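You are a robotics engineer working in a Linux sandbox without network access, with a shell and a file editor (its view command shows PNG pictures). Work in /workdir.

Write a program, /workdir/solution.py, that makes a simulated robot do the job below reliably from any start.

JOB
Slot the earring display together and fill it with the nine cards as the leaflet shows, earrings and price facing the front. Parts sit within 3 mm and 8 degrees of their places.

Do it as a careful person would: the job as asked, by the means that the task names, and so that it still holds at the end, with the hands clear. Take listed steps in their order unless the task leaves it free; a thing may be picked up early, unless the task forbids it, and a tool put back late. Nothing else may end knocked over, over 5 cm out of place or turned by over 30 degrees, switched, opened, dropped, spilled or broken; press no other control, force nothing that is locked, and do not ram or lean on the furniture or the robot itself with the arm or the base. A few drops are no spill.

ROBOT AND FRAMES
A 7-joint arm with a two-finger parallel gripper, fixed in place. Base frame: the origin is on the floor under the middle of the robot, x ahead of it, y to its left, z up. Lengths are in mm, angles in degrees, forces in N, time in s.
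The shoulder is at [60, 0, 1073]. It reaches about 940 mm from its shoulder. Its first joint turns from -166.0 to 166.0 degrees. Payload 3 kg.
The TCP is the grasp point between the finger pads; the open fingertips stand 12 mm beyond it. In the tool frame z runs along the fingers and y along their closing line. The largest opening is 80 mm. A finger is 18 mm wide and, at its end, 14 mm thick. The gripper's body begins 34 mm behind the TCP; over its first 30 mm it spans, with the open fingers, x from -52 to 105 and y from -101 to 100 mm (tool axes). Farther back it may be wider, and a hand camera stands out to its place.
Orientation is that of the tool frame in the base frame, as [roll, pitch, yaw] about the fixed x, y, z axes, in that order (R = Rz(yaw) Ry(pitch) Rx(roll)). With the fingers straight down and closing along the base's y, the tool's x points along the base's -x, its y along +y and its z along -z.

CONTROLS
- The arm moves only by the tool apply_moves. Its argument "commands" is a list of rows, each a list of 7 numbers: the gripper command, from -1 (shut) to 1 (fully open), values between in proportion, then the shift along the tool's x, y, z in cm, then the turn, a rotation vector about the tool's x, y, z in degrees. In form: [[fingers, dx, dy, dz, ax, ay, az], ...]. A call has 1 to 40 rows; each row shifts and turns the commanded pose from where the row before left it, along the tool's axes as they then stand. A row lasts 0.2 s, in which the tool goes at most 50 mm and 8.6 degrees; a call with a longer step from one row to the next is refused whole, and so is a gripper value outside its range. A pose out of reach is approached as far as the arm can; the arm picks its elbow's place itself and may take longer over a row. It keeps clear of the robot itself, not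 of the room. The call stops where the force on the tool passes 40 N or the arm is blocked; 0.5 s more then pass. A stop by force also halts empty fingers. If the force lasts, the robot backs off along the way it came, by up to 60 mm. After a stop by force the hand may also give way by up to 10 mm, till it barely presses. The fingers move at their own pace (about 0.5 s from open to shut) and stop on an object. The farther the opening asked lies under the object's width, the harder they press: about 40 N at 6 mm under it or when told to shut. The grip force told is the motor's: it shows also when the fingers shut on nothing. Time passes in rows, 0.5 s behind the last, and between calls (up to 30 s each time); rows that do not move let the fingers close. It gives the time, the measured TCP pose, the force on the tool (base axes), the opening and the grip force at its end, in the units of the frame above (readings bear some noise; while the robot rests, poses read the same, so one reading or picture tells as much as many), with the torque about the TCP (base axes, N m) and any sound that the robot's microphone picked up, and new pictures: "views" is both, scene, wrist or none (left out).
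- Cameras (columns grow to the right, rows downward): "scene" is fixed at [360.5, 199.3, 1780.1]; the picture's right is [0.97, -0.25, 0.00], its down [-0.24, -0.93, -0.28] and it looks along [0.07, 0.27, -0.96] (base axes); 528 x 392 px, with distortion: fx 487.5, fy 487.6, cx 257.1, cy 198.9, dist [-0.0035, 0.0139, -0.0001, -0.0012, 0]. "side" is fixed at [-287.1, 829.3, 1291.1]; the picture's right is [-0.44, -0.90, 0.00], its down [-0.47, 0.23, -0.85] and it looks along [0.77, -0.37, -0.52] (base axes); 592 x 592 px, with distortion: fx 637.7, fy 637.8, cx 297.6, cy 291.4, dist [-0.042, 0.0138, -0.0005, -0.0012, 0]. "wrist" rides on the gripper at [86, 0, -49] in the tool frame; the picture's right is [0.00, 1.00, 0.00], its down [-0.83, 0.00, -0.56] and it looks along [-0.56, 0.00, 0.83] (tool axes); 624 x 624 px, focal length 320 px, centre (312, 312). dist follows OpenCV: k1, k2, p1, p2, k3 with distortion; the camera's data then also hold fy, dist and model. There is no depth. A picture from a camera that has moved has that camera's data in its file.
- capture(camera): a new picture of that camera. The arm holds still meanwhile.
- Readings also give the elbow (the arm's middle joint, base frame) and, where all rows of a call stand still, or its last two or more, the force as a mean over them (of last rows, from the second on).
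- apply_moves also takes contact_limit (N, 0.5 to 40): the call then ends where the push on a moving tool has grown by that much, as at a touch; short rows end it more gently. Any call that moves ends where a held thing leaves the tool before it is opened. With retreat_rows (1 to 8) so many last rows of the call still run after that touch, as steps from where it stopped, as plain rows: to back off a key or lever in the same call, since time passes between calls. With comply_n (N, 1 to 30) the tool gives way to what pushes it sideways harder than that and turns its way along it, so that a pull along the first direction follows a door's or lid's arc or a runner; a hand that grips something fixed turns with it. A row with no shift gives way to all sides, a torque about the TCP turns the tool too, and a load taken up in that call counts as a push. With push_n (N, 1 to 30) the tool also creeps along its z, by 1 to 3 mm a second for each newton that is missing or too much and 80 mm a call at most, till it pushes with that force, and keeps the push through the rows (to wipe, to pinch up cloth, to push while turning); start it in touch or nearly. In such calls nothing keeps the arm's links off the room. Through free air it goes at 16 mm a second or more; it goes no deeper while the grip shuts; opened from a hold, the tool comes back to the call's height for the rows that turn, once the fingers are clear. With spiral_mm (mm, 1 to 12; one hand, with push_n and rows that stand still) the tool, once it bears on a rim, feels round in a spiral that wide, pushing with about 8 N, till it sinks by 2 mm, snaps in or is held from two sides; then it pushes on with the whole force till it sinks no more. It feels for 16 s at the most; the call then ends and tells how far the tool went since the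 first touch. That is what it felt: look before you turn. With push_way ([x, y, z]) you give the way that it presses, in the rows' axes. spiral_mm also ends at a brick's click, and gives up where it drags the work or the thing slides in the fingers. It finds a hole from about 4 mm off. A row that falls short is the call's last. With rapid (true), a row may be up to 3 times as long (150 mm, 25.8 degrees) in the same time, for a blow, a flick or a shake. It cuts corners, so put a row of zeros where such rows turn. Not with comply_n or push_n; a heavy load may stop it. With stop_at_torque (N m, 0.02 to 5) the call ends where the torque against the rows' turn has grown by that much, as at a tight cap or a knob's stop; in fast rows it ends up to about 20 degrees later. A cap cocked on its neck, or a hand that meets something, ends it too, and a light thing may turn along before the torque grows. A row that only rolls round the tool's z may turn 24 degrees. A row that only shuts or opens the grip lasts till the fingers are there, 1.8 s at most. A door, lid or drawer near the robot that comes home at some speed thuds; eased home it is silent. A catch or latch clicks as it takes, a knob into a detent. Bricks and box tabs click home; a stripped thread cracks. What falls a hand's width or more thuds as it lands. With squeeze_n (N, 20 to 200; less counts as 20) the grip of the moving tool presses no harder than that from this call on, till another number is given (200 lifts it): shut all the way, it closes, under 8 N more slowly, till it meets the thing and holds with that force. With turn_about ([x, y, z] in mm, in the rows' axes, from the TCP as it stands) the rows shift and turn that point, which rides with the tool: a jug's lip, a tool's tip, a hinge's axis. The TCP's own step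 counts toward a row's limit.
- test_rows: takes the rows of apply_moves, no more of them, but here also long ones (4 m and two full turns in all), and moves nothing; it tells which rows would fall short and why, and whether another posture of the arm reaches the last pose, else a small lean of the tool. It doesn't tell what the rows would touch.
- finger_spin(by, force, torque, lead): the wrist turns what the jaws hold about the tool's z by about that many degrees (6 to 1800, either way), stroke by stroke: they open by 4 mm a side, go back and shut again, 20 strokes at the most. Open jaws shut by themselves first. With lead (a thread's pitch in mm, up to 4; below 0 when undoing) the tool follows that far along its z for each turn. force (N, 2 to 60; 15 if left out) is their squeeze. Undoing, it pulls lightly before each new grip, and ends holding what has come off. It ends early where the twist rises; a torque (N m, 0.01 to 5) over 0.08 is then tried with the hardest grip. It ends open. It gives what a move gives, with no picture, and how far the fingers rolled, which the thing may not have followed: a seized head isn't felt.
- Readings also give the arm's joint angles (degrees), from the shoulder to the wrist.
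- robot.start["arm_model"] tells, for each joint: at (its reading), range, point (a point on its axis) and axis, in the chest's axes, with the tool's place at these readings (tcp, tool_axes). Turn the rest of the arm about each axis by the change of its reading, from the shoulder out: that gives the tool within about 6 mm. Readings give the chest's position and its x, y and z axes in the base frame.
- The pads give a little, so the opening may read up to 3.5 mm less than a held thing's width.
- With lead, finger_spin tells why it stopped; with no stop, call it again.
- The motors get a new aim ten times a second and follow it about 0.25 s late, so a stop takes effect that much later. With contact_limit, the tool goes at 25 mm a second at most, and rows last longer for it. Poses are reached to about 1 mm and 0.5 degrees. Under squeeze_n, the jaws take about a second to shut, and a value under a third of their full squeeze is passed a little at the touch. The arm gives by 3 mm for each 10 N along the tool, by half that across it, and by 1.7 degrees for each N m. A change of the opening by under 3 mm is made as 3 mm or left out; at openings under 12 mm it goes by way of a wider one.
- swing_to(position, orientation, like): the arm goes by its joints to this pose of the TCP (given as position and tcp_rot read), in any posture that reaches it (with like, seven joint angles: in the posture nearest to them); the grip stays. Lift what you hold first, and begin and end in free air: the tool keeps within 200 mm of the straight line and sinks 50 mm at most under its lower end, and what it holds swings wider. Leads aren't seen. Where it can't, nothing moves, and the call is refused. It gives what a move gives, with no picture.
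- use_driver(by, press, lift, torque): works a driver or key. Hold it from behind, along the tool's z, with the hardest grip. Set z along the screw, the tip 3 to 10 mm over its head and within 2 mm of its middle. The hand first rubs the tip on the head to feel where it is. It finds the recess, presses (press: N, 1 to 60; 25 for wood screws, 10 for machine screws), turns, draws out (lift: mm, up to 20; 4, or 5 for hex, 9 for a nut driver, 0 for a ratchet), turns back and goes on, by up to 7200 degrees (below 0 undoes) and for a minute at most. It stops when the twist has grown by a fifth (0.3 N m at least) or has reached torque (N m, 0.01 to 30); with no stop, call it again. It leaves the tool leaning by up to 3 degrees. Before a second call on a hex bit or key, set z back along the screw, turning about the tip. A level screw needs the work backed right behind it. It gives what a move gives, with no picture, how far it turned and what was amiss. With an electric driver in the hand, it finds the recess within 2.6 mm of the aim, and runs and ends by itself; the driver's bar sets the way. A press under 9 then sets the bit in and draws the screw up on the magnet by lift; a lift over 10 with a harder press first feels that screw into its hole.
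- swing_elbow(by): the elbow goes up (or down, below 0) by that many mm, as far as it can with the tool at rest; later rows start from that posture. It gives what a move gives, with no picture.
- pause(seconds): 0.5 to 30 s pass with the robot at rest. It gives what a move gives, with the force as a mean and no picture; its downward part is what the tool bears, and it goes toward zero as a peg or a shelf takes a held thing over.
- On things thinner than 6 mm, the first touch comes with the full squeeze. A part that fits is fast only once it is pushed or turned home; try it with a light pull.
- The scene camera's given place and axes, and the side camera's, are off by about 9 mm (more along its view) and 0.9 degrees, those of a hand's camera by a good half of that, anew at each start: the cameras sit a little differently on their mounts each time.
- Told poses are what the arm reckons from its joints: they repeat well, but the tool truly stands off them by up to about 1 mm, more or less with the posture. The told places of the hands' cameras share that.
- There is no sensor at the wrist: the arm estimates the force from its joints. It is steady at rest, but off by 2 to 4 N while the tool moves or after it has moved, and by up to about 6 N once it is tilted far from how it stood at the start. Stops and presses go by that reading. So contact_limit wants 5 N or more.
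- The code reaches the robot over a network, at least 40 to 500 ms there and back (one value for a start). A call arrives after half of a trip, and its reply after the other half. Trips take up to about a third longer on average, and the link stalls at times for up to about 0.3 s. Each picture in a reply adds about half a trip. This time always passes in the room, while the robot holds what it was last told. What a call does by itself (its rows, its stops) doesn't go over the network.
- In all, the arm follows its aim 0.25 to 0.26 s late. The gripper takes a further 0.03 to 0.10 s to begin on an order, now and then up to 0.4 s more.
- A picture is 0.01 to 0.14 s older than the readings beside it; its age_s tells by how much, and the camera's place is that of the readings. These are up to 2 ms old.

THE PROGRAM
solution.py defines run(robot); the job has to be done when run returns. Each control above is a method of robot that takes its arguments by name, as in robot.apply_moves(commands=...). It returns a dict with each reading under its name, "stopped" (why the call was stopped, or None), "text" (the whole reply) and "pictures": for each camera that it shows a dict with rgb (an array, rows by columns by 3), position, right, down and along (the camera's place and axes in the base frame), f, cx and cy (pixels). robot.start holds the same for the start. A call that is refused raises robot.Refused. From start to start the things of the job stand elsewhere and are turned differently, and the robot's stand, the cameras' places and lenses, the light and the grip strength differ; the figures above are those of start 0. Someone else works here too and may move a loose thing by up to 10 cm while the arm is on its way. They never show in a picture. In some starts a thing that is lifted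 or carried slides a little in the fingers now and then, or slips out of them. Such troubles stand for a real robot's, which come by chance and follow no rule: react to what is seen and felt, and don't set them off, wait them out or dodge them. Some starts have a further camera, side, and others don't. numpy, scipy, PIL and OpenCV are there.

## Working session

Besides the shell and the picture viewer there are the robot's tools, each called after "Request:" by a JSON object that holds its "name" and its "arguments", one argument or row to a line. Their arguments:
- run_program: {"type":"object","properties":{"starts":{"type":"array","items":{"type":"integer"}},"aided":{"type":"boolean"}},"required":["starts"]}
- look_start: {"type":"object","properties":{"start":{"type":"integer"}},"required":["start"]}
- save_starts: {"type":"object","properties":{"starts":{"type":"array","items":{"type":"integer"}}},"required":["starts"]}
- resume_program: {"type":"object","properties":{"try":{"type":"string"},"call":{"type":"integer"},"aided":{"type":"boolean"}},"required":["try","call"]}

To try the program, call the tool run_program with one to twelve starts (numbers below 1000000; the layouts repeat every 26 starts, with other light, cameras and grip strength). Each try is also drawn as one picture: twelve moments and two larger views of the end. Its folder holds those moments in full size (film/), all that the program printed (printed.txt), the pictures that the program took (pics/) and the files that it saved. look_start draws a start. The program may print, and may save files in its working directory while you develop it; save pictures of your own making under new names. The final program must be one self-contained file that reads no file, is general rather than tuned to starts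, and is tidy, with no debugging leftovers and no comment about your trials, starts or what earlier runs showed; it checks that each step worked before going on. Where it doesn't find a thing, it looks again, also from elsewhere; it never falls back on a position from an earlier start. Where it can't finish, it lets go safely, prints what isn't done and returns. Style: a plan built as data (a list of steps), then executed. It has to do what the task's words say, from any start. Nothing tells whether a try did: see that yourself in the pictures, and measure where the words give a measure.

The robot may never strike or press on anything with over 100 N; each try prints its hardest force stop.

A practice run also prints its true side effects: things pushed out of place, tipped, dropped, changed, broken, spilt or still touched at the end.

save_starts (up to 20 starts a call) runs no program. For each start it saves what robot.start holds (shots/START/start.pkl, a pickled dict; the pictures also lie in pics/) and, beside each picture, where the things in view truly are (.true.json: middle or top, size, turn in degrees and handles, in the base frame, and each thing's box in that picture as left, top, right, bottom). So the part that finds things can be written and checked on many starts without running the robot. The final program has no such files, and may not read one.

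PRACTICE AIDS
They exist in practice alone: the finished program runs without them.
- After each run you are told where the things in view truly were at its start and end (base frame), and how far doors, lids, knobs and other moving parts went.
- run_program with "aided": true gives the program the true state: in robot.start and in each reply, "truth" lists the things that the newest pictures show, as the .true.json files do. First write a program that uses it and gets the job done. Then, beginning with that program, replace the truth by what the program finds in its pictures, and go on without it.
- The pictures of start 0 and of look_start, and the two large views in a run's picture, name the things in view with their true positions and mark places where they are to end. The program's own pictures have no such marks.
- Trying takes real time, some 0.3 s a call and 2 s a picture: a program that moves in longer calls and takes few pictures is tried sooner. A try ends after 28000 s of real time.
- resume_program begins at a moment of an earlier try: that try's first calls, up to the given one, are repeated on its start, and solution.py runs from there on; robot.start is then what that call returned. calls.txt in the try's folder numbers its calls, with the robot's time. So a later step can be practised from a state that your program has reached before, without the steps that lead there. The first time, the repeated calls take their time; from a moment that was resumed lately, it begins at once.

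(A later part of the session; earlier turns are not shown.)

Request:
{"name": "run_program", "arguments": {
  "starts": [10,13,17,18,22,23,25,20]
}}

```text
start 10: the program crashed; ended at 3 s after 1 calls; force stops 0; side effects: none; picture: runs/007_start10/film.png
truly, at the start (base frame, mm): stepped side middle [288.0, 578.0, 805.0], turned -135.0 degrees; stepped side middle [320.0, 610.0, 805.0], turned -135.0 degrees; slotted rail middle [192.0, 477.0, 769.0], turned -44.0 degrees; pink display card middle [582.0, 202.0, 795.0], turned -45.0 degrees; teal display card middle [636.0, 148.0, 795.0], turned -45.0 degrees; black display card middle [689.0, 95.0, 795.0], turned -45.0 degrees; slotted rail middle [223.0, 509.0, 769.0], turned -46.0 degrees; teal display card middle [671.0, 183.0, 795.0], turned -45.0 degrees; black display card middle [725.0, 130.0, 795.0], turned -45.0 degrees; pink display card middle [618.0, 237.0, 795.0], turned -45.0 degrees; slotted rail middle [255.0, 541.0, 769.0], turned -45.0 degrees; black display card middle [760.0, 165.0, 795.0], turned -45.0 degrees; pink display card middle [653.0, 272.0, 795.0], turned -45.0 degrees; teal display card middle [707.0, 219.0, 795.0], turned -45.0 degrees; price plaque middle [603.0, 115.0, 776.0], turned -45.0 degrees; ring cone middle [817.0, 88.0, 763.0], turned -129.0 degrees
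truly, at the end (base frame, mm): stepped side middle [288.0, 578.0, 805.0], turned -135.0 degrees; stepped side middle [320.0, 610.0, 805.0], turned -135.0 degrees; slotted rail middle [192.0, 477.0, 769.0], turned -44.0 degrees; pink display card middle [582.0, 202.0, 795.0], turned -45.0 degrees; teal display card middle [636.0, 148.0, 795.0], turned -45.0 degrees; black display card middle [689.0, 95.0, 795.0], turned -45.0 degrees; slotted rail middle [223.0, 509.0, 769.0], turned -46.0 degrees; teal display card middle [671.0, 183.0, 795.0], turned -45.0 degrees; black display card middle [725.0, 130.0, 795.0], turned -45.0 degrees; pink display card middle [618.0, 237.0, 795.0], turned -45.0 degrees; slotted rail middle [255.0, 541.0, 769.0], turned -45.0 degrees; black display card middle [760.0, 165.0, 795.0], turned -45.0 degrees; pink display card middle [653.0, 272.0, 795.0], turned -45.0 degrees; teal display card middle [707.0, 219.0, 795.0], turned -45.0 degrees; price plaque middle [603.0, 115.0, 776.0], turned -45.0 degrees; ring cone middle [817.0, 88.0, 763.0], turned -129.0 degrees
0.5009592817591031
Traceback (most recent call last):
  File "solution.py", line 634, in run
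    arm.move(D@hand(0,-20,270)); s0=arm.shot()
    ~~~~~~~~^^^^^^^^^^^^^^^^^^^
  File "solution.py", line 581, in move
    return self.send(self.rows(goals, step)) and self.is_at(goals[-1])
           ~~~~~~~~~^^^^^^^^^^^^^^^^^^^^^^^^
  File "solution.py", line 574, in send
    self.read(self.robot.apply_moves(commands=rows[first:first + 40], **options))
              ~~~~~~~~~~~~~~~~~~~~~~^^^^^^^^^^^^^^^^^^^^^^^^^^^^^^^^^^^^^^^^^^^^
Refused: 1.0025 is not a number from -1 to 1

start 13: the program ran to its end; ended at 43 s after 30 calls; force stops 0; side effects: none; picture: runs/007_start13/film.png
truly, at the start (base frame, mm): stepped side middle [253.0, 755.0, 805.0], turned -135.0 degrees; stepped side middle [285.0, 787.0, 805.0], turned -135.0 degrees; slotted rail middle [156.0, 654.0, 769.0], turned -44.0 degrees; pink display card middle [547.0, 378.0, 795.0], turned -45.0 degrees; teal display card middle [600.0, 325.0, 795.0], turned -45.0 degrees; black display card middle [654.0, 271.0, 795.0], turned -45.0 degrees; slotted rail middle [188.0, 686.0, 769.0], turned -46.0 degrees; teal display card middle [636.0, 360.0, 795.0], turned -45.0 degrees; black display card middle [689.0, 307.0, 795.0], turned -45.0 degrees; pink display card middle [582.0, 414.0, 795.0], turned -45.0 degrees; slotted rail middle [220.0, 718.0, 769.0], turned -45.0 degrees; black display card middle [725.0, 342.0, 795.0], turned -45.0 degrees; pink display card middle [618.0, 449.0, 795.0], turned -45.0 degrees; teal display card middle [671.0, 396.0, 795.0], turned -45.0 degrees; price plaque middle [568.0, 292.0, 776.0], turned -45.0 degrees; ring cone middle [534.0, 240.0, 784.0], turned 130.0 degrees
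truly, at the end (base frame, mm): stepped side middle [253.0, 755.0, 805.0], turned -135.0 degrees; stepped side middle [285.0, 787.0, 805.0], turned -135.0 degrees; slotted rail middle [156.0, 654.0, 769.0], turned -44.0 degrees; pink display card middle [547.0, 378.0, 795.0], turned -45.0 degrees; teal display card middle [600.0, 325.0, 795.0], turned -45.0 degrees; black display card middle [654.0, 271.0, 795.0], turned -45.0 degrees; slotted rail middle [188.0, 686.0, 769.0], turned -46.0 degrees; teal display card middle [636.0, 360.0, 795.0], turned -45.0 degrees; black display card middle [689.0, 307.0, 795.0], turned -45.0 degrees; pink display card middle [582.0, 414.0, 795.0], turned -45.0 degrees; slotted rail middle [220.0, 718.0, 769.0], turned -45.0 degrees; black display card middle [725.0, 342.0, 795.0], turned -45.0 degrees; pink display card middle [618.0, 449.0, 795.0], turned -45.0 degrees; teal display card middle [671.0, 396.0, 795.0], turned -45.0 degrees; price plaque middle [568.0, 292.0, 776.0], turned -45.0 degrees; ring cone middle [534.0, 240.0, 784.0], turned 130.0 degrees
0.42631599475609994
[1.0, 1.0, 1.0, 1.0]
base [412.43 525.67 757.91] [ 1.000e-01 -2.000e-02 -4.495e+01] 0.9837194681167603 mount [ 6.11  0.16 -5.2 ] [-0.49 -0.45 -0.02]
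[53.6, 15.9, 3.0, 110.2, -0.7, 53.8, 11.7] None
[73.8, 37.4, 7.7, 76.9, -5.1, 66.2, 37.2] None
[74.2, 38.9, 7.8, 86.4, -6.3, 54.8, 38.6] None
[52.6, 15.8, 4.2, 110.4, -1.1, 53.8, 12.3] None
[38.9, 15.2, -6.4, 112.7, 1.9, 52.2, -13.5] None
[25.8, 27.3, -9.4, 98.0, 5.3, 55.1, -30.8] None
[18.5, 42.0, -0.4, 80.6, 0.5, 57.4, -72.3] None
[14.7, 43.9, 6.2, 79.5, -5.0, 56.7, -113.1] None
{'stopped': None, 'text': 'every row is in reach', 'every row is in reach': '', 'pictures': {}}
{'stopped': None, 'text': 'would fall short: row 1, 2, 3, 4 (row 1: the arm is stretched; short by 17.0 mm and 1.0 degrees; no clear posture reaches the last pose from here)', 'would fall short': 'row 1, 2, 3, 4 (row 1: the arm is stretched; short by 17.0 mm and 1.0 degrees; no clear posture reaches the last pose from here)', 'pictures': {}}

start 17: the program ran to its end; ended at 43 s after 30 calls; force stops 0; side effects: none; picture: runs/007_start17/film.png
truly, at the start (base frame, mm): stepped side middle [288.0, 649.0, 805.0], turned -135.0 degrees; stepped side middle [320.0, 681.0, 805.0], turned -135.0 degrees; slotted rail middle [192.0, 548.0, 769.0], turned -44.0 degrees; pink display card middle [582.0, 272.0, 795.0], turned -45.0 degrees; teal display card middle [636.0, 219.0, 795.0], turned -45.0 degrees; black display card middle [689.0, 165.0, 795.0], turned -45.0 degrees; slotted rail middle [223.0, 580.0, 769.0], turned -46.0 degrees; teal display card middle [671.0, 254.0, 795.0], turned -45.0 degrees; black display card middle [725.0, 201.0, 795.0], turned -45.0 degrees; pink display card middle [618.0, 308.0, 795.0], turned -45.0 degrees; slotted rail middle [255.0, 612.0, 769.0], turned -45.0 degrees; black display card middle [760.0, 236.0, 795.0], turned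 -45.0 degrees; pink display card middle [653.0, 343.0, 795.0], turned -45.0 degrees; teal display card middle [707.0, 290.0, 795.0], turned -45.0 degrees; price plaque middle [603.0, 186.0, 776.0], turned -45.0 degrees; ring cone middle [398.0, 305.0, 784.0], turned -19.0 degrees
truly, at the end (base frame, mm): stepped side middle [288.0, 649.0, 805.0], turned -135.0 degrees; stepped side middle [320.0, 681.0, 805.0], turned -135.0 degrees; slotted rail middle [192.0, 548.0, 769.0], turned -44.0 degrees; pink display card middle [582.0, 272.0, 795.0], turned -45.0 degrees; teal display card middle [636.0, 219.0, 795.0], turned -45.0 degrees; black display card middle [689.0, 165.0, 795.0], turned -45.0 degrees; slotted rail middle [223.0, 580.0, 769.0], turned -46.0 degrees; teal display card middle [671.0, 254.0, 795.0], turned -45.0 degrees; black display card middle [725.0, 201.0, 795.0], turned -45.0 degrees; pink display card middle [618.0, 308.0, 795.0], turned -45.0 degrees; slotted rail middle [255.0, 612.0, 769.0], turned -45.0 degrees; black display card middle [760.0, 236.0, 795.0], turned -45.0 degrees; pink display card middle [653.0, 343.0, 795.0], turned -45.0 degrees; teal display card middle [707.0, 290.0, 795.0], turned -45.0 degrees; price plaque middle [603.0, 186.0, 776.0], turned -45.0 degrees; ring cone middle [398.0, 305.0, 784.0], turned -19.0 degrees
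0.5910923271297163
[1.0, 1.0, 1.0, 1.0]
base [447.01 426.02 759.45] [  0.42  -0.19 -43.38] 0.5750189423561096 mount [-0.53 -0.02 -4.99] [-0.27  0.73 -1.48]
[42.7, 6.3, 5.2, 123.6, -0.7, 49.7, 2.2] None
[63.4, 18.6, 13.0, 106.7, -5.5, 54.9, 32.1] None
[63.9, 23.0, 12.8, 113.3, -7.5, 44.0, 34.4] None
[42.7, 6.8, 5.3, 123.0, -0.8, 50.1, 1.6] None
[26.7, 13.2, -4.1, 115.4, 1.9, 51.0, -25.0] None
[17.3, 30.5, -9.8, 92.8, 5.9, 56.8, -41.1] None
[11.0, 45.6, -0.6, 74.1, 0.6, 60.0, -81.5] None
[6.1, 47.1, 7.9, 73.6, -6.2, 59.4, -121.7] None
{'stopped': None, 'text': 'would fall short: row 4 (row 4: the arm is stretched; short by 0.0 mm and 4.0 degrees; no clear posture reaches the last pose from here; it does with the tool turned by [19.0, -18.0, -15.0] degrees about the base axes)', 'would fall short': 'row 4 (row 4: the arm is stretched; short by 0.0 mm and 4.0 degrees; no clear posture reaches the last pose from here; it does with the tool turned by [19.0, -18.0, -15.0] degrees about the base axes)', 'pictures': {}}
{'stopped': None, 'text': 'would fall short: row 1, 2, 3, 4 (row 1: the arm is stretched; short by 36.0 mm and 3.0 degrees; no clear posture reaches the last pose from here)', 'would fall short': 'row 1, 2, 3, 4 (row 1: the arm is stretched; short by 36.0 mm and 3.0 degrees; no clear posture reaches the last pose from here)', 'pictures': {}}

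start 18: the program ran to its end; ended at 48 s after 30 calls; force stops 0; side effects: none; picture: runs/007_start18/film.png
truly, at the start (base frame, mm): stepped side middle [289.0, 720.0, 805.0], turned -135.0 degrees; stepped side middle [320.0, 752.0, 805.0], turned -135.0 degrees; slotted rail middle [192.0, 619.0, 769.0], turned -44.0 degrees; pink display card middle [582.0, 343.0, 795.0], turned -45.0 degrees; teal display card middle [636.0, 289.0, 795.0], turned -45.0 degrees; black display card middle [689.0, 236.0, 795.0], turned -45.0 degrees; slotted rail middle [223.0, 651.0, 769.0], turned -46.0 degrees; teal display card middle [671.0, 325.0, 795.0], turned -45.0 degrees; black display card middle [725.0, 271.0, 795.0], turned -45.0 degrees; pink display card middle [618.0, 378.0, 795.0], turned -45.0 degrees; slotted rail middle [255.0, 682.0, 769.0], turned -45.0 degrees; black display card middle [760.0, 307.0, 795.0], turned -45.0 degrees; pink display card middle [653.0, 414.0, 795.0], turned -45.0 degrees; teal display card middle [707.0, 360.0, 795.0], turned -45.0 degrees; price plaque middle [603.0, 257.0, 776.0], turned -45.0 degrees; ring cone middle [775.0, 179.0, 759.0], turned -76.0 degrees
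truly, at the end (base frame, mm): stepped side middle [289.0, 720.0, 805.0], turned -135.0 degrees; stepped side middle [320.0, 752.0, 805.0], turned -135.0 degrees; slotted rail middle [192.0, 619.0, 769.0], turned -44.0 degrees; pink display card middle [582.0, 343.0, 795.0], turned -45.0 degrees; teal display card middle [636.0, 289.0, 795.0], turned -45.0 degrees; black display card middle [689.0, 236.0, 795.0], turned -45.0 degrees; slotted rail middle [223.0, 651.0, 769.0], turned -46.0 degrees; teal display card middle [671.0, 325.0, 795.0], turned -45.0 degrees; black display card middle [725.0, 271.0, 795.0], turned -45.0 degrees; pink display card middle [618.0, 378.0, 795.0], turned -45.0 degrees; slotted rail middle [255.0, 682.0, 769.0], turned -45.0 degrees; black display card middle [760.0, 307.0, 795.0], turned -45.0 degrees; pink display card middle [653.0, 414.0, 795.0], turned -45.0 degrees; teal display card middle [707.0, 360.0, 795.0], turned -45.0 degrees; price plaque middle [603.0, 257.0, 776.0], turned -45.0 degrees; ring cone middle [775.0, 179.0, 759.0], turned -76.0 degrees
0.5927631420726104
[1.0, 1.0, 1.0, 1.0]
base [446.62 489.56 759.11] [-9.000e-02  4.000e-02 -4.494e+01] 0.9567126631736755 mount [-5.14  3.61 -9.49] [ 0.09 -0.28  0.18]
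[31.3, 15.6, 22.0, 111.7, -6.9, 54.3, 11.7] None
[55.7, 33.7, 26.0, 86.2, -16.0, 63.8, 39.9] None
[56.0, 36.4, 24.9, 94.4, -17.9, 52.9, 42.2] None
[30.5, 15.3, 22.8, 112.3, -7.3, 53.6, 12.0] None
[14.9, 17.8, 14.4, 109.4, -5.3, 53.8, -13.1] None
[6.1, 31.2, 9.4, 91.3, -6.0, 57.9, -27.7] None
[4.2, 48.2, 15.7, 71.3, -13.5, 62.3, -69.2] None
[0.9, 51.2, 22.9, 69.5, -20.0, 63.2, -109.8] None
{'stopped': None, 'text': 'would fall short: row 4 (row 4: the arm is stretched; short by 1.0 mm and 4.0 degrees; no clear posture reaches the last pose from here; it does with the tool turned by [18.0, -18.0, -15.0] degrees about the base axes)', 'would fall short': 'row 4 (row 4: the arm is stretched; short by 1.0 mm and 4.0 degrees; no clear posture reaches the last pose from here; it does with the tool turned by [18.0, -18.0, -15.0] degrees about the base axes)', 'pictures': {}}
{'stopped': None, 'text': 'would fall short: row 1, 2, 3, 4 (row 1: the arm is stretched; short by 46.0 mm and 4.0 degrees; no clear posture reaches the last pose from here)', 'would fall short': 'row 1, 2, 3, 4 (row 1: the arm is stretched; short by 46.0 mm and 4.0 degrees; no clear posture reaches the last pose from here)', 'pictures': {}}

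start 22: the program ran to its end; ended at 51 s after 30 calls; force stops 0; side effects: none; picture: runs/007_start22/film.png
truly, at the start (base frame, mm): stepped side middle [763.0, 305.0, 805.0], turned 180.0 degrees; stepped side middle [808.0, 305.0, 805.0], turned 180.0 degrees; slotted rail middle [623.0, 302.0, 769.0], turned -89.0 degrees; pink display card middle [704.0, -169.0, 795.0], turned -90.0 degrees; teal display card middle [704.0, -245.0, 795.0], turned -90.0 degrees; black display card middle [704.0, -321.0, 795.0], turned -90.0 degrees; slotted rail middle [668.0, 302.0, 769.0], turned -91.0 degrees; teal display card middle [754.0, -245.0, 795.0], turned -90.0 degrees; black display card middle [754.0, -321.0, 795.0], turned -90.0 degrees; pink display card middle [754.0, -169.0, 795.0], turned -90.0 degrees; slotted rail middle [713.0, 302.0, 769.0], turned -90.0 degrees; black display card middle [804.0, -321.0, 795.0], turned -90.0 degrees; pink display card middle [804.0, -169.0, 795.0], turned -90.0 degrees; teal display card middle [804.0, -245.0, 795.0], turned -90.0 degrees; price plaque middle [658.0, -245.0, 776.0], turned -90.0 degrees; ring cone middle [824.0, -385.0, 775.0], turned -131.0 degrees
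truly, at the end (base frame, mm): stepped side middle [763.0, 305.0, 805.0], turned 180.0 degrees; stepped side middle [808.0, 305.0, 805.0], turned 180.0 degrees; slotted rail middle [623.0, 302.0, 769.0], turned -89.0 degrees; pink display card middle [704.0, -169.0, 795.0], turned -90.0 degrees; teal display card middle [704.0, -245.0, 795.0], turned -90.0 degrees; black display card middle [704.0, -321.0, 795.0], turned -90.0 degrees; slotted rail middle [668.0, 302.0, 769.0], turned -91.0 degrees; teal display card middle [754.0, -245.0, 795.0], turned -90.0 degrees; black display card middle [754.0, -321.0, 795.0], turned -90.0 degrees; pink display card middle [754.0, -169.0, 795.0], turned -90.0 degrees; slotted rail middle [713.0, 302.0, 769.0], turned -90.0 degrees; black display card middle [804.0, -321.0, 795.0], turned -90.0 degrees; pink display card middle [804.0, -169.0, 795.0], turned -90.0 degrees; teal display card middle [804.0, -245.0, 795.0], turned -90.0 degrees; price plaque middle [658.0, -245.0, 776.0], turned -90.0 degrees; ring cone middle [824.0, -385.0, 775.0], turned -131.0 degrees
0.5499989182221943
[1.0, 1.0, 1.0, 1.0]
base [706.9   38.87 755.6 ] [ -0.26   0.55 -89.64] 0.5288000106811523 mount [-0.22  0.06  7.95] [ 0.36  0.32 -0.41]
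[18.7, 20.0, -16.8, 105.4, 7.1, 56.3, -1.3] None
[35.3, 33.0, -10.1, 84.3, 6.6, 63.6, 23.2] None
[35.9, 35.4, -9.0, 92.7, 7.3, 52.9, 23.9] None
[19.7, 19.8, -17.9, 105.8, 7.4, 55.8, -1.7] None
[0.5, 25.9, -22.2, 99.0, 11.2, 57.9, -26.2] None
[-15.9, 42.9, -23.0, 75.4, 16.8, 65.7, -41.0] None
[-25.5, 63.5, -12.8, 43.8, 11.6, 74.4, -80.1] None
[-27.6, 64.9, -6.2, 42.0, 5.8, 73.7, -121.8] None
{'stopped': None, 'text': 'would fall short: row 1, 2, 3, 4 (row 1: the arm is stretched; short by 1.0 mm and 3.0 degrees; no clear posture reaches the last pose from here; it does with the tool turned by [-21.0, -18.0, -10.0] degrees about the base axes)', 'would fall short': 'row 1, 2, 3, 4 (row 1: the arm is stretched; short by 1.0 mm and 3.0 degrees; no clear posture reaches the last pose from here; it does with the tool turned by [-21.0, -18.0, -10.0] degrees about the base axes)', 'pictures': {}}
{'stopped': None, 'text': 'would fall short: row 1, 2, 3, 4 (row 1: the arm is stretched; short by 98.0 mm and 7.0 degrees; no clear posture reaches the last pose from here)', 'would fall short': 'row 1, 2, 3, 4 (row 1: the arm is stretched; short by 98.0 mm and 7.0 degrees; no clear posture reaches the last pose from here)', 'pictures': {}}

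start 23: the program ran to its end; ended at 45 s after 30 calls; force stops 0; side effects: none; picture: runs/007_start23/film.png
truly, at the start (base frame, mm): stepped side middle [394.0, 614.0, 805.0], turned -135.0 degrees; stepped side middle [426.0, 646.0, 805.0], turned -135.0 degrees; slotted rail middle [228.0, 578.0, 769.0], turned -44.0 degrees; pink display card middle [688.0, 237.0, 795.0], turned -45.0 degrees; teal display card middle [742.0, 184.0, 795.0], turned -45.0 degrees; black display card middle [795.0, 130.0, 795.0], turned -45.0 degrees; slotted rail middle [329.0, 545.0, 769.0], turned -46.0 degrees; teal display card middle [777.0, 219.0, 795.0], turned -45.0 degrees; black display card middle [831.0, 165.0, 795.0], turned -45.0 degrees; pink display card middle [724.0, 272.0, 795.0], turned -45.0 degrees; slotted rail middle [361.0, 576.0, 769.0], turned -45.0 degrees; black display card middle [866.0, 201.0, 795.0], turned -45.0 degrees; pink display card middle [759.0, 308.0, 795.0], turned -45.0 degrees; teal display card middle [813.0, 254.0, 795.0], turned -45.0 degrees; price plaque middle [709.0, 151.0, 776.0], turned -45.0 degrees; ring cone middle [887.0, 75.0, 759.0], turned 73.0 degrees
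truly, at the end (base frame, mm): stepped side middle [394.0, 614.0, 805.0], turned -135.0 degrees; stepped side middle [426.0, 646.0, 805.0], turned -135.0 degrees; slotted rail middle [228.0, 578.0, 769.0], turned -44.0 degrees; pink display card middle [688.0, 237.0, 795.0], turned -45.0 degrees; teal display card middle [742.0, 184.0, 795.0], turned -45.0 degrees; black display card middle [795.0, 130.0, 795.0], turned -45.0 degrees; slotted rail middle [329.0, 545.0, 769.0], turned -46.0 degrees; teal display card middle [777.0, 219.0, 795.0], turned -45.0 degrees; black display card middle [831.0, 165.0, 795.0], turned -45.0 degrees; pink display card middle [724.0, 272.0, 795.0], turned -45.0 degrees; slotted rail middle [361.0, 576.0, 769.0], turned -45.0 degrees; black display card middle [866.0, 201.0, 795.0], turned -45.0 degrees; pink display card middle [759.0, 308.0, 795.0], turned -45.0 degrees; teal display card middle [813.0, 254.0, 795.0], turned -45.0 degrees; price plaque middle [709.0, 151.0, 776.0], turned -45.0 degrees; ring cone middle [887.0, 75.0, 759.0], turned 73.0 degrees
0.37297856842625965
[1.0, 1.0, 1.0, 1.0]
base [553.73 383.23 757.87] [ -0.12  -0.2  -44.51] 0.9975354075431824 mount [1.92 1.82 0.41] [-0.18  0.25 -0.36]
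[44.3, 14.8, -7.0, 111.9, 2.1, 53.4, -9.0] None
[64.3, 19.2, 0.4, 105.3, -0.5, 55.5, 19.2] None
[64.1, 23.2, 1.1, 112.5, -0.8, 44.4, 20.4] None
[43.5, 15.0, -6.1, 111.5, 1.8, 53.6, -9.0] None
[27.7, 28.0, -13.5, 94.0, 7.0, 58.6, -33.9] None
[11.3, 53.5, -12.7, 53.8, 10.3, 73.6, -44.9] None
[7.8, 68.3, -8.8, 29.5, 8.2, 82.5, -60.4] None
[7.3, 70.8, -8.2, 25.0, 7.7, 84.3, -64.0] None
{'stopped': None, 'text': 'would fall short: row 4, 5, 6, 7, 8, 9, 10, 11, 12, 13 (row 4: the arm is stretched; short by 4.0 mm and 3.0 degrees; no clear posture reaches the last pose from here)', 'would fall short': 'row 4, 5, 6, 7, 8, 9, 10, 11, 12, 13 (row 4: the arm is stretched; short by 4.0 mm and 3.0 degrees; no clear posture reaches the last pose from here)', 'pictures': {}}
{'stopped': None, 'text': 'would fall short: row 1, 2, 3, 4, 5, 6, 7, 8, 9, 10, 11, 12, 13 (row 1: the arm is stretched; short by 35.0 mm and 6.0 degrees; no clear posture reaches the last pose from here)', 'would fall short': 'row 1, 2, 3, 4, 5, 6, 7, 8, 9, 10, 11, 12, 13 (row 1: the arm is stretched; short by 35.0 mm and 6.0 degrees; no clear posture reaches the last pose from here)', 'pictures': {}}

start 25: the program ran to its end; ended at 49 s after 32 calls; force stops 0; side effects: none; picture: runs/007_start25/film.png
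truly, at the start (base frame, mm): stepped side middle [253.0, 684.0, 805.0], turned -135.0 degrees; stepped side middle [285.0, 716.0, 805.0], turned -135.0 degrees; slotted rail middle [132.0, 595.0, 769.0], turned -52.0 degrees; pink display card middle [547.0, 308.0, 795.0], turned -45.0 degrees; teal display card middle [601.0, 254.0, 795.0], turned -45.0 degrees; black display card middle [654.0, 201.0, 795.0], turned -45.0 degrees; slotted rail middle [188.0, 615.0, 769.0], turned -46.0 degrees; teal display card middle [636.0, 289.0, 795.0], turned -45.0 degrees; black display card middle [689.0, 236.0, 795.0], turned -45.0 degrees; pink display card middle [582.0, 343.0, 795.0], turned -45.0 degrees; slotted rail middle [220.0, 647.0, 769.0], turned -45.0 degrees; black display card middle [725.0, 271.0, 795.0], turned -45.0 degrees; pink display card middle [618.0, 378.0, 795.0], turned -45.0 degrees; teal display card middle [671.0, 325.0, 795.0], turned -45.0 degrees; price plaque middle [568.0, 221.0, 776.0], turned -45.0 degrees; ring cone middle [567.0, 168.0, 784.0], turned 56.0 degrees
truly, at the end (base frame, mm): stepped side middle [253.0, 684.0, 805.0], turned -135.0 degrees; stepped side middle [285.0, 716.0, 805.0], turned -135.0 degrees; slotted rail middle [132.0, 595.0, 769.0], turned -52.0 degrees; pink display card middle [547.0, 308.0, 795.0], turned -45.0 degrees; teal display card middle [601.0, 254.0, 795.0], turned -45.0 degrees; black display card middle [654.0, 201.0, 795.0], turned -45.0 degrees; slotted rail middle [188.0, 615.0, 769.0], turned -46.0 degrees; teal display card middle [636.0, 289.0, 795.0], turned -45.0 degrees; black display card middle [689.0, 236.0, 795.0], turned -45.0 degrees; pink display card middle [582.0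, 343.0, 795.0], turned -45.0 degrees; slotted rail middle [220.0, 647.0, 769.0], turned -45.0 degrees; black display card middle [725.0, 271.0, 795.0], turned -45.0 degrees; pink display card middle [618.0, 378.0, 795.0], turned -45.0 degrees; teal display card middle [671.0, 325.0, 795.0], turned -45.0 degrees; price plaque middle [568.0, 221.0, 776.0], turned -45.0 degrees; ring cone middle [567.0, 168.0, 784.0], turned 56.0 degrees
again 0.40772812932977925
0.40772812932977925
[0.96, 0.96, 0.96, 0.96]
base [411.8  455.01 760.67] [ 2.90e-01  3.00e-02 -4.53e+01] 0.9688834547996521 mount [ 5.21 -3.04 -1.71] [ 0.27 -0.33 -0.1 ]
[41.3, 6.3, 11.4, 123.4, -1.5, 49.9, 8.8] None
[63.8, 24.2, 16.7, 98.3, -8.2, 58.3, 39.0] None
[64.4, 28.0, 16.3, 105.5, -10.0, 47.8, 40.8] None
[42.0, 6.5, 10.6, 123.1, -1.1, 50.5, 8.3] None
[26.7, 8.7, -0.1, 121.8, 0.2, 49.0, -18.1] None
[18.0, 23.3, -7.4, 103.9, 4.2, 53.0, -36.0] None
[11.9, 37.6, 1.0, 88.0, -0.7, 54.4, -76.3] None
[6.1, 39.4, 9.7, 87.2, -7.5, 53.8, -116.8] None
{'stopped': None, 'text': 'every row is in reach', 'every row is in reach': '', 'pictures': {}}
{'stopped': None, 'text': 'would fall short: row 2, 3, 4 (row 2: the arm is stretched; short by 96.0 mm and 7.0 degrees; no clear posture reaches the last pose from here)', 'would fall short': 'row 2, 3, 4 (row 2: the arm is stretched; short by 96.0 mm and 7.0 degrees; no clear posture reaches the last pose from here)', 'pictures': {}}

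start 20: the program crashed; ended at 3 s after 1 calls; force stops 0; side effects: none; picture: runs/007_start20/film.png
truly, at the start (base frame, mm): stepped side middle [324.0, 684.0, 805.0], turned -135.0 degrees; stepped side middle [356.0, 716.0, 805.0], turned -135.0 degrees; slotted rail middle [227.0, 583.0, 769.0], turned -44.0 degrees; pink display card middle [618.0, 308.0, 795.0], turned -45.0 degrees; teal display card middle [671.0, 254.0, 795.0], turned -45.0 degrees; black display card middle [725.0, 201.0, 795.0], turned -45.0 degrees; slotted rail middle [259.0, 615.0, 769.0], turned -46.0 degrees; teal display card middle [707.0, 289.0, 795.0], turned -45.0 degrees; black display card middle [760.0, 236.0, 795.0], turned -45.0 degrees; pink display card middle [653.0, 343.0, 795.0], turned -45.0 degrees; slotted rail middle [261.0, 684.0, 769.0], turned -39.0 degrees; black display card middle [795.0, 271.0, 795.0], turned -45.0 degrees; pink display card middle [689.0, 378.0, 795.0], turned -45.0 degrees; teal display card middle [742.0, 325.0, 795.0], turned -45.0 degrees; price plaque middle [639.0, 221.0, 776.0], turned -45.0 degrees; ring cone middle [549.0, 254.0, 784.0], turned -111.0 degrees
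truly, at the end (base frame, mm): stepped side middle [324.0, 684.0, 805.0], turned -135.0 degrees; stepped side middle [356.0, 716.0, 805.0], turned -135.0 degrees; slotted rail middle [227.0, 583.0, 769.0], turned -44.0 degrees; pink display card middle [618.0, 308.0, 795.0], turned -45.0 degrees; teal display card middle [671.0, 254.0, 795.0], turned -45.0 degrees; black display card middle [725.0, 201.0, 795.0], turned -45.0 degrees; slotted rail middle [259.0, 615.0, 769.0], turned -46.0 degrees; teal display card middle [707.0, 289.0, 795.0], turned -45.0 degrees; black display card middle [760.0, 236.0, 795.0], turned -45.0 degrees; pink display card middle [653.0, 343.0, 795.0], turned -45.0 degrees; slotted rail middle [261.0, 684.0, 769.0], turned -39.0 degrees; black display card middle [795.0, 271.0, 795.0], turned -45.0 degrees; pink display card middle [689.0, 378.0, 795.0], turned -45.0 degrees; teal display card middle [742.0, 325.0, 795.0], turned -45.0 degrees; price plaque middle [639.0, 221.0, 776.0], turned -45.0 degrees; ring cone middle [549.0, 254.0, 784.0], turned -111.0 degrees
Traceback (most recent call last):
  File "solution.py", line 631, in run
    arm.move(spin(z=a)@shift(*(T0[:2,3]*(360/r-1)),30)@T0)
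    ~~~~~~~~^^^^^^^^^^^^^^^^^^^^^^^^^^^^^^^^^^^^^^^^^^^^^^
  File "solution.py", line 581, in move
    return self.send(self.rows(goals, step)) and self.is_at(goals[-1])
           ~~~~~~~~~^^^^^^^^^^^^^^^^^^^^^^^^
  File "solution.py", line 574, in send
    self.read(self.robot.apply_moves(commands=rows[first:first + 40], **options))
              ~~~~~~~~~~~~~~~~~~~~~~^^^^^^^^^^^^^^^^^^^^^^^^^^^^^^^^^^^^^^^^^^^^
Refused: 1.0025 is not a number from -1 to 1
```

```bash
cd /workdir && ls -la . src dev && cat src/a_geom.py
```

```text
.:
total 13404
drwxr-xr-x  8 agent agent    4096 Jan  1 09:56 .
drwxr-xr-x 22 root  root     4096 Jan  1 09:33 ..
drwxr-xr-x  2 agent agent    4096 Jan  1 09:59 dev
-rw-r--r--  1 agent agent 4223591 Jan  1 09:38 m1.png
-rw-r--r--  1 agent agent 4878038 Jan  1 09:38 m2.png
drwxr-xr-x  2 agent agent    4096 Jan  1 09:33 pics
drwxr-xr-x 14 agent agent    4096 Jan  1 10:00 runs
drwxr-xr-x 28 agent agent    4096 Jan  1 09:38 shots
-rw-r--r--  1 agent agent   28583 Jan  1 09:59 solution.py
drwxr-xr-x  2 agent agent    4096 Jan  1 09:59 src
drwxr-xr-x  3 agent agent    4096 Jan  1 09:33 start0
-rw-r--r--  1 agent agent    1014 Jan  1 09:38 tr.py
-rw-r--r--  1 agent agent 1290700 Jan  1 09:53 v1.png
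-rw-r--r--  1 agent agent 3258641 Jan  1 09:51 v2.png

dev:
total 84
drwxr-xr-x 2 agent agent  4096 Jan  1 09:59 .
drwxr-xr-x 8 agent agent  4096 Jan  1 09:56 ..
-rw-r--r-- 1 agent agent  1797 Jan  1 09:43 base0.py
-rw-r--r-- 1 agent agent  5138 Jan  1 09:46 ef.py
-rw-r--r-- 1 agent agent  1602 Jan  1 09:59 explore.py
-rw-r--r-- 1 agent agent   381 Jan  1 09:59 hooks.py
-rw-r--r-- 1 agent agent 22568 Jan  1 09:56 lib.py
-rw-r--r-- 1 agent agent  1043 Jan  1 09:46 m1.py
-rw-r--r-- 1 agent agent   893 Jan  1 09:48 m2.py
-rw-r--r-- 1 agent agent   624 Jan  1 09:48 m3.py
-rw-r--r-- 1 agent agent  1425 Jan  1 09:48 m4.py
-rw-r--r-- 1 agent agent  1542 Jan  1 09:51 m5.py
-rw-r--r-- 1 agent agent   551 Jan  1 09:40 mont.py
-rw-r--r-- 1 agent agent   518 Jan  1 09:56 t1.py
-rw-r--r-- 1 agent agent   340 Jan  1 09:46 x0.pkl

src:
total 40
drwxr-xr-x 2 agent agent  4096 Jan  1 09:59 .
drwxr-xr-x 8 agent agent  4096 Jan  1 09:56 ..
-rw-r--r-- 1 agent agent  9345 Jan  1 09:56 a_geom.py
-rw-r--r-- 1 agent agent 13223 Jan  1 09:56 b_vision.py
-rw-r--r-- 1 agent agent  4032 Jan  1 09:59 c_arm.py
"""Slots the earring display together and fills it with the nine cards.

Every part is found by fitting its outline to pictures of the hand camera. It is measured again
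in the fingers over its place, set in by feel, and checked in a picture before the next step.
Poses are 4 x 4 matrices. The tray's frame has its origin under the middle of the display's
base, x to the display's right, y to its back and z up. Lengths are in mm, angles in degrees.
"""
from dataclasses import dataclass
from itertools import product

import cv2
import numpy as np
from numpy.linalg import inv, norm
from scipy.signal import fftconvolve
from scipy.spatial.transform import Rotation


# ---------------------------------------------------------------- poses

def pose(rotation=np.eye(3), place=(0, 0, 0)):
    T = np.eye(4)
    T[:3, :3], T[:3, 3] = rotation, place
    return T


def shift(x=0.0, y=0.0, z=0.0):
    return pose(place=(x, y, z))


def spin(x=0.0, y=0.0, z=0.0):
    return pose(Rotation.from_rotvec([x, y, z], degrees=True).as_matrix())


def twist(six):
    return shift(*six[:3]) @ spin(*six[3:6])


def rotvec(T):
    return Rotation.from_matrix(T[:3, :3]).as_rotvec(degrees=True)


def apply(T, points):
    return np.asarray(points, float) @ T[:3, :3].T + T[:3, 3]


def heading(vector):
    return np.degrees(np.arctan2(vector[1], vector[0]))


def wrap(angle):
    return (angle + 180) % 360 - 180


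def between(a, b):
    return np.degrees(np.arccos(np.clip(np.dot(a, b) / norm(a) / norm(b), -1, 1)))


def span(reach, step):
    """Evenly spaced values from -reach to reach, 0 among them."""
    return np.arange(-round(reach / step), round(reach / step) + 1) * step


def grid(*axes):
    return np.stack(np.meshgrid(*axes, indexing="ij"), -1).reshape(-1, len(axes)).astype(float)


def box(x, y, z):
    """Two opposite corners; a single number stands for that much to either side."""
    return np.array([sorted(a) if np.ndim(a) else (-a, a) for a in (x, y, z)], float).T


# ---------------------------------------------------------------- the kit

class Shape:
    """A kind of part, with its origin in the middle of its foot, x along it and -y its front.

    edges:  (end, end, normal of one face, normal of the other)
    boxes:  its bulk, for what it hides and what the hand must keep off
    spots:  (point, normal) where its colour shows
    holder: the box of the rack it is delivered in
    """

    def __init__(self, name, colour, edges, boxes, spots, width, holder=None, smooth=False):
        self.name, self.colour, self.width = name, colour, width
        self.holder, self.smooth = holder, smooth
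        self.edges, self.boxes = np.array(edges, float), np.array(boxes)
        self.spots = np.array(spots, float)
        self.corners = np.unique(self.edges[:, :2].reshape(-1, 3), axis=0)
        self.middle = (self.corners.min(0) + self.corners.max(0)) / 2
        self.radius = norm(self.corners - self.middle, axis=1).max()

    def samples(self, step):
        """Points along the edges, with their direction and the normals of both faces."""
        rows = []
        for a, b, n1, n2 in self.edges:
            length = norm(b - a)
            count = max(1, round(length / step))
            rows += [(a + (b - a) * (i + 0.5) / count, (b - a) / length, n1, n2)
                     for i in range(count)]
        return np.array(rows).transpose(1, 0, 2)


def prism(profile, thickness):
    """Edges of a board whose outline runs anticlockwise in x and z."""
    p = np.array(profile, float)
    along = np.roll(p, -1, 0) - p
    out = np.c_[along[:, 1], 0 * along[:, 0], -along[:, 0]] / norm(along, axis=1)[:, None]
    h, edges = thickness / 2, []
    for i, (x, z) in enumerate(p):
        x2, z2 = p[i] + along[i]
        edges += [((x, s * h, z), (x2, s * h, z2), out[i], (0, s, 0)) for s in (-1, 1)]
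        edges.append(((x, -h, z), (x, h, z), out[i - 1], out[i]))
    return edges


def board(length, thickness, height):
    x = length / 2
    return prism([(-x, 0), (x, 0), (x, height), (-x, height)], thickness)


def slot(x, y, z, dx, dy):
    p = [(x + i * dx / 2, y + j * dy / 2, z) for i, j in ((-1, -1), (1, -1), (1, 1), (-1, 1))]
    return [(p[i - 1], p[i], (0, 0, 1), (0, 0, 1)) for i in range(4)]


def lathe(profile, facets=24):
    """Edges of a round thing whose outline (radius, z) runs from its foot to its top."""
    def at(k, r, z):
        a = 2 * np.pi * k / facets
        return np.array([r * np.cos(a), r * np.sin(a), z])

    steps = np.diff(profile, axis=0)
    out = [(0, -1)] + [np.array([dz, -dr]) / np.hypot(dr, dz) for dr, dz in steps] + [(0, 1)]
    edges = []
    for k, (i, p) in product(range(facets), enumerate(profile)):
        edges.append((at(k, *p), at(k + 1, *p), at(k + 0.5, *out[i]), at(k + 0.5, *out[i + 1])))
        if i:
            edges.append((at(k, *profile[i - 1]), at(k, *p),
                          at(k - 0.5, *out[i]), at(k + 0.5, *out[i])))
    return edges


def face_spots(points, thickness):
    return [((x, s * thickness / 2, z), (0, s, 0)) for x, z in points for s in (-1, 1)]


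def top_spots(points, z):
    return [((x, y, z), (0, 0, 1)) for x, y in points]


BASE = Shape(
    "base", "wood",
    board(250, 170, 14) + slot(-90, 15, 13, 6.9, 91.4) + slot(90, 15, 13, 6.9, 91.4)
    + slot(0, -68, 13, 111.4, 4.9),
    [box(125, 85, (0, 14))],
    top_spots(product((-115, -40, 40, 115), (-50, 75)), 14), 170)
SIDE = Shape(
    "side", "brown",
    prism([(-45, 0), (45, 0), (45, 10), (60, 10), (60, 92), (49.5, 92), (49.5, 86), (26.5, 86),
           (26.5, 92), (20, 92), (20, 62), (9.5, 62), (9.5, 56), (-13.5, 56), (-13.5, 62),
           (-20, 62), (-20, 32), (-30.5, 32), (-30.5, 26), (-53.5, 26), (-53.5, 32), (-60, 32),
           (-60, 10), (-45, 10)], 6),
    [box(45, 3, (0, 26)), box(60, 3, (10, 26)), box((-20, 60), 3, (10, 56)),
     box((20, 60), 3, (10, 86))]
    + [box(x, 3, (z - 8, z)) for x, z in (((-60, -53.5), 32), ((-30.5, -20), 32),
                                          ((-20, -13.5), 62), ((9.5, 20), 62),
                                          ((20, 26.5), 92), ((49.5, 60), 92))],
    face_spots([(-52, 19), (-30, 19), (-12, 49), (10, 49), (0, 25), (28, 79), (52, 79), (52, 50),
                (52, 22)], 6) + top_spots([(38, 0)], 86)
    + [((60, 0, z), (1, 0, 0)) for z in (25, 50, 75)],
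    6, holder=box(62, 10, (0, 10)))
RAIL = Shape(
    "rail", "wood",
    board(230, 22, 20) + [e for x in (-70, 0, 70) for e in slot(x, 0, 19.3, 53.2, 2.6)],
    [box(115, 11, (0, 20))],
    top_spots(product((-108, -70, -35, 35, 70, 108), (-6, 6)), 20)
    + face_spots([(x, 11) for x in (-105, -35, 35, 105)], 22), 22)
CONE = Shape(
    "cone", "brown", lathe([(12.5, 0), (12.5, 12), (3.4, 48), (2.0, 50)]),
    [box(10.5, 10.5, (0, 18)), box(7.5, 7.5, (18, 34)), box(4, 4, (34, 50))],
    [((r * c, r * s, z), (c, s, 0.1)) for r, z in ((8, 7), (7, 20), (3, 36))
     for c, s in ((1, 0), (0, 1), (-1, 0), (0, -1))], 25, smooth=True)
PLAQUE = Shape(
    "plaque", "purple", board(110, 4, 34), [box(55, 2, (0, 34))],
    face_spots([(x, 30) for x in (-50, -25, 0, 25, 50)], 4)
    + top_spots([(x, 0) for x in (-45, -25, 25, 45)], 34), 4, holder=box(60, 8, (0, 10)))
CARDS = {colour: Shape(
    colour + " card", colour, board(52, 1.6, 72), [box(26, 0.8, (0, 72))],
    face_spots([(-22, 68), (0, 69), (22, 68), (-22, 54), (22, 54), (0, 52), (0, 20)], 1.6)
    + [((26 * s, 0, z), (s, 0, 0)) for z in (20, 40, 60) for s in (-1, 1)],
    1.6, holder=box(38, 8, (0, 12))) for colour in ("pink", "teal", "black")}

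# Hue, saturation and value ranges. A hue range may pass through 0.
COLOURS = {
    "mat": ((195, 260), (0.08, 0.60), (0.10, 0.85)),
    "wood": ((27, 75), (0.12, 0.75), (0.28, 1.0)),
    "brown": ((355, 33), (0.42, 1.0), (0.10, 1.0)),
    "pink": ((300, 355), (0.14, 0.80), (0.25, 1.0)),
    "teal": ((155, 200), (0.28, 1.0), (0.12, 1.0)),
    "purple": ((255, 320), (0.25, 1.0), (0.10, 1.0)),
    "black": ((0, 360), (0.0, 0.45), (0.0, 0.36)),
}


def colour_mask(rgb, colour):
    h, s, v = cv2.split(cv2.cvtColor(cv2.GaussianBlur(rgb.astype(np.float32) / 255, (0, 0), 0.8),
                                     cv2.COLOR_RGB2HSV))
    (h0, h1), (s0, s1), (v0, v1) = COLOURS[colour]
    hue = (h >= h0) & (h <= h1) if h0 < h1 else (h >= h0) | (h <= h1)
    return hue & (s >= s0) & (s <= s1) & (v >= v0) & (v <= v1 + 0.01)


def finger_boxes(gap):
    g = gap / 2
    return np.array([box(x, (s * (g + y0), s * (g + y1)), z) for s in (-1, 1)
                     for x, y0, y1, z in ((9.3, 0, 14.3, (-5.5, 12)), (10, 7, 20, (-14, -5.5)),
                                          (10.5, 10, 27, (-34, -14)))])


HAND_BOXES = np.array([
    box(24, 101, (-50, -34)), box(32, 101, (-140, -50)), box((-53, 0), 26, (-90, -45)),
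    box((78, 97), 14, (-80, -45)), box((78, 107), 14, (-80, -56)), box((0, 90), 8, (-100, -64)),
    box(50, 55, (-260, -95))])


@dataclass(eq=False)
class Thing:
    """A part at a pose, with the pose of the rack it stands in."""
    shape: Shape
    T: np.ndarray
    racked: bool = False
    quality: float = 0.0

    @property
    def middle(self):
        return apply(self.T, self.shape.middle)

    @property
    def corners(self):
        return apply(self.T, self.shape.corners)

    @property
    def solid(self):
        return self.T, self.shape.boxes
```

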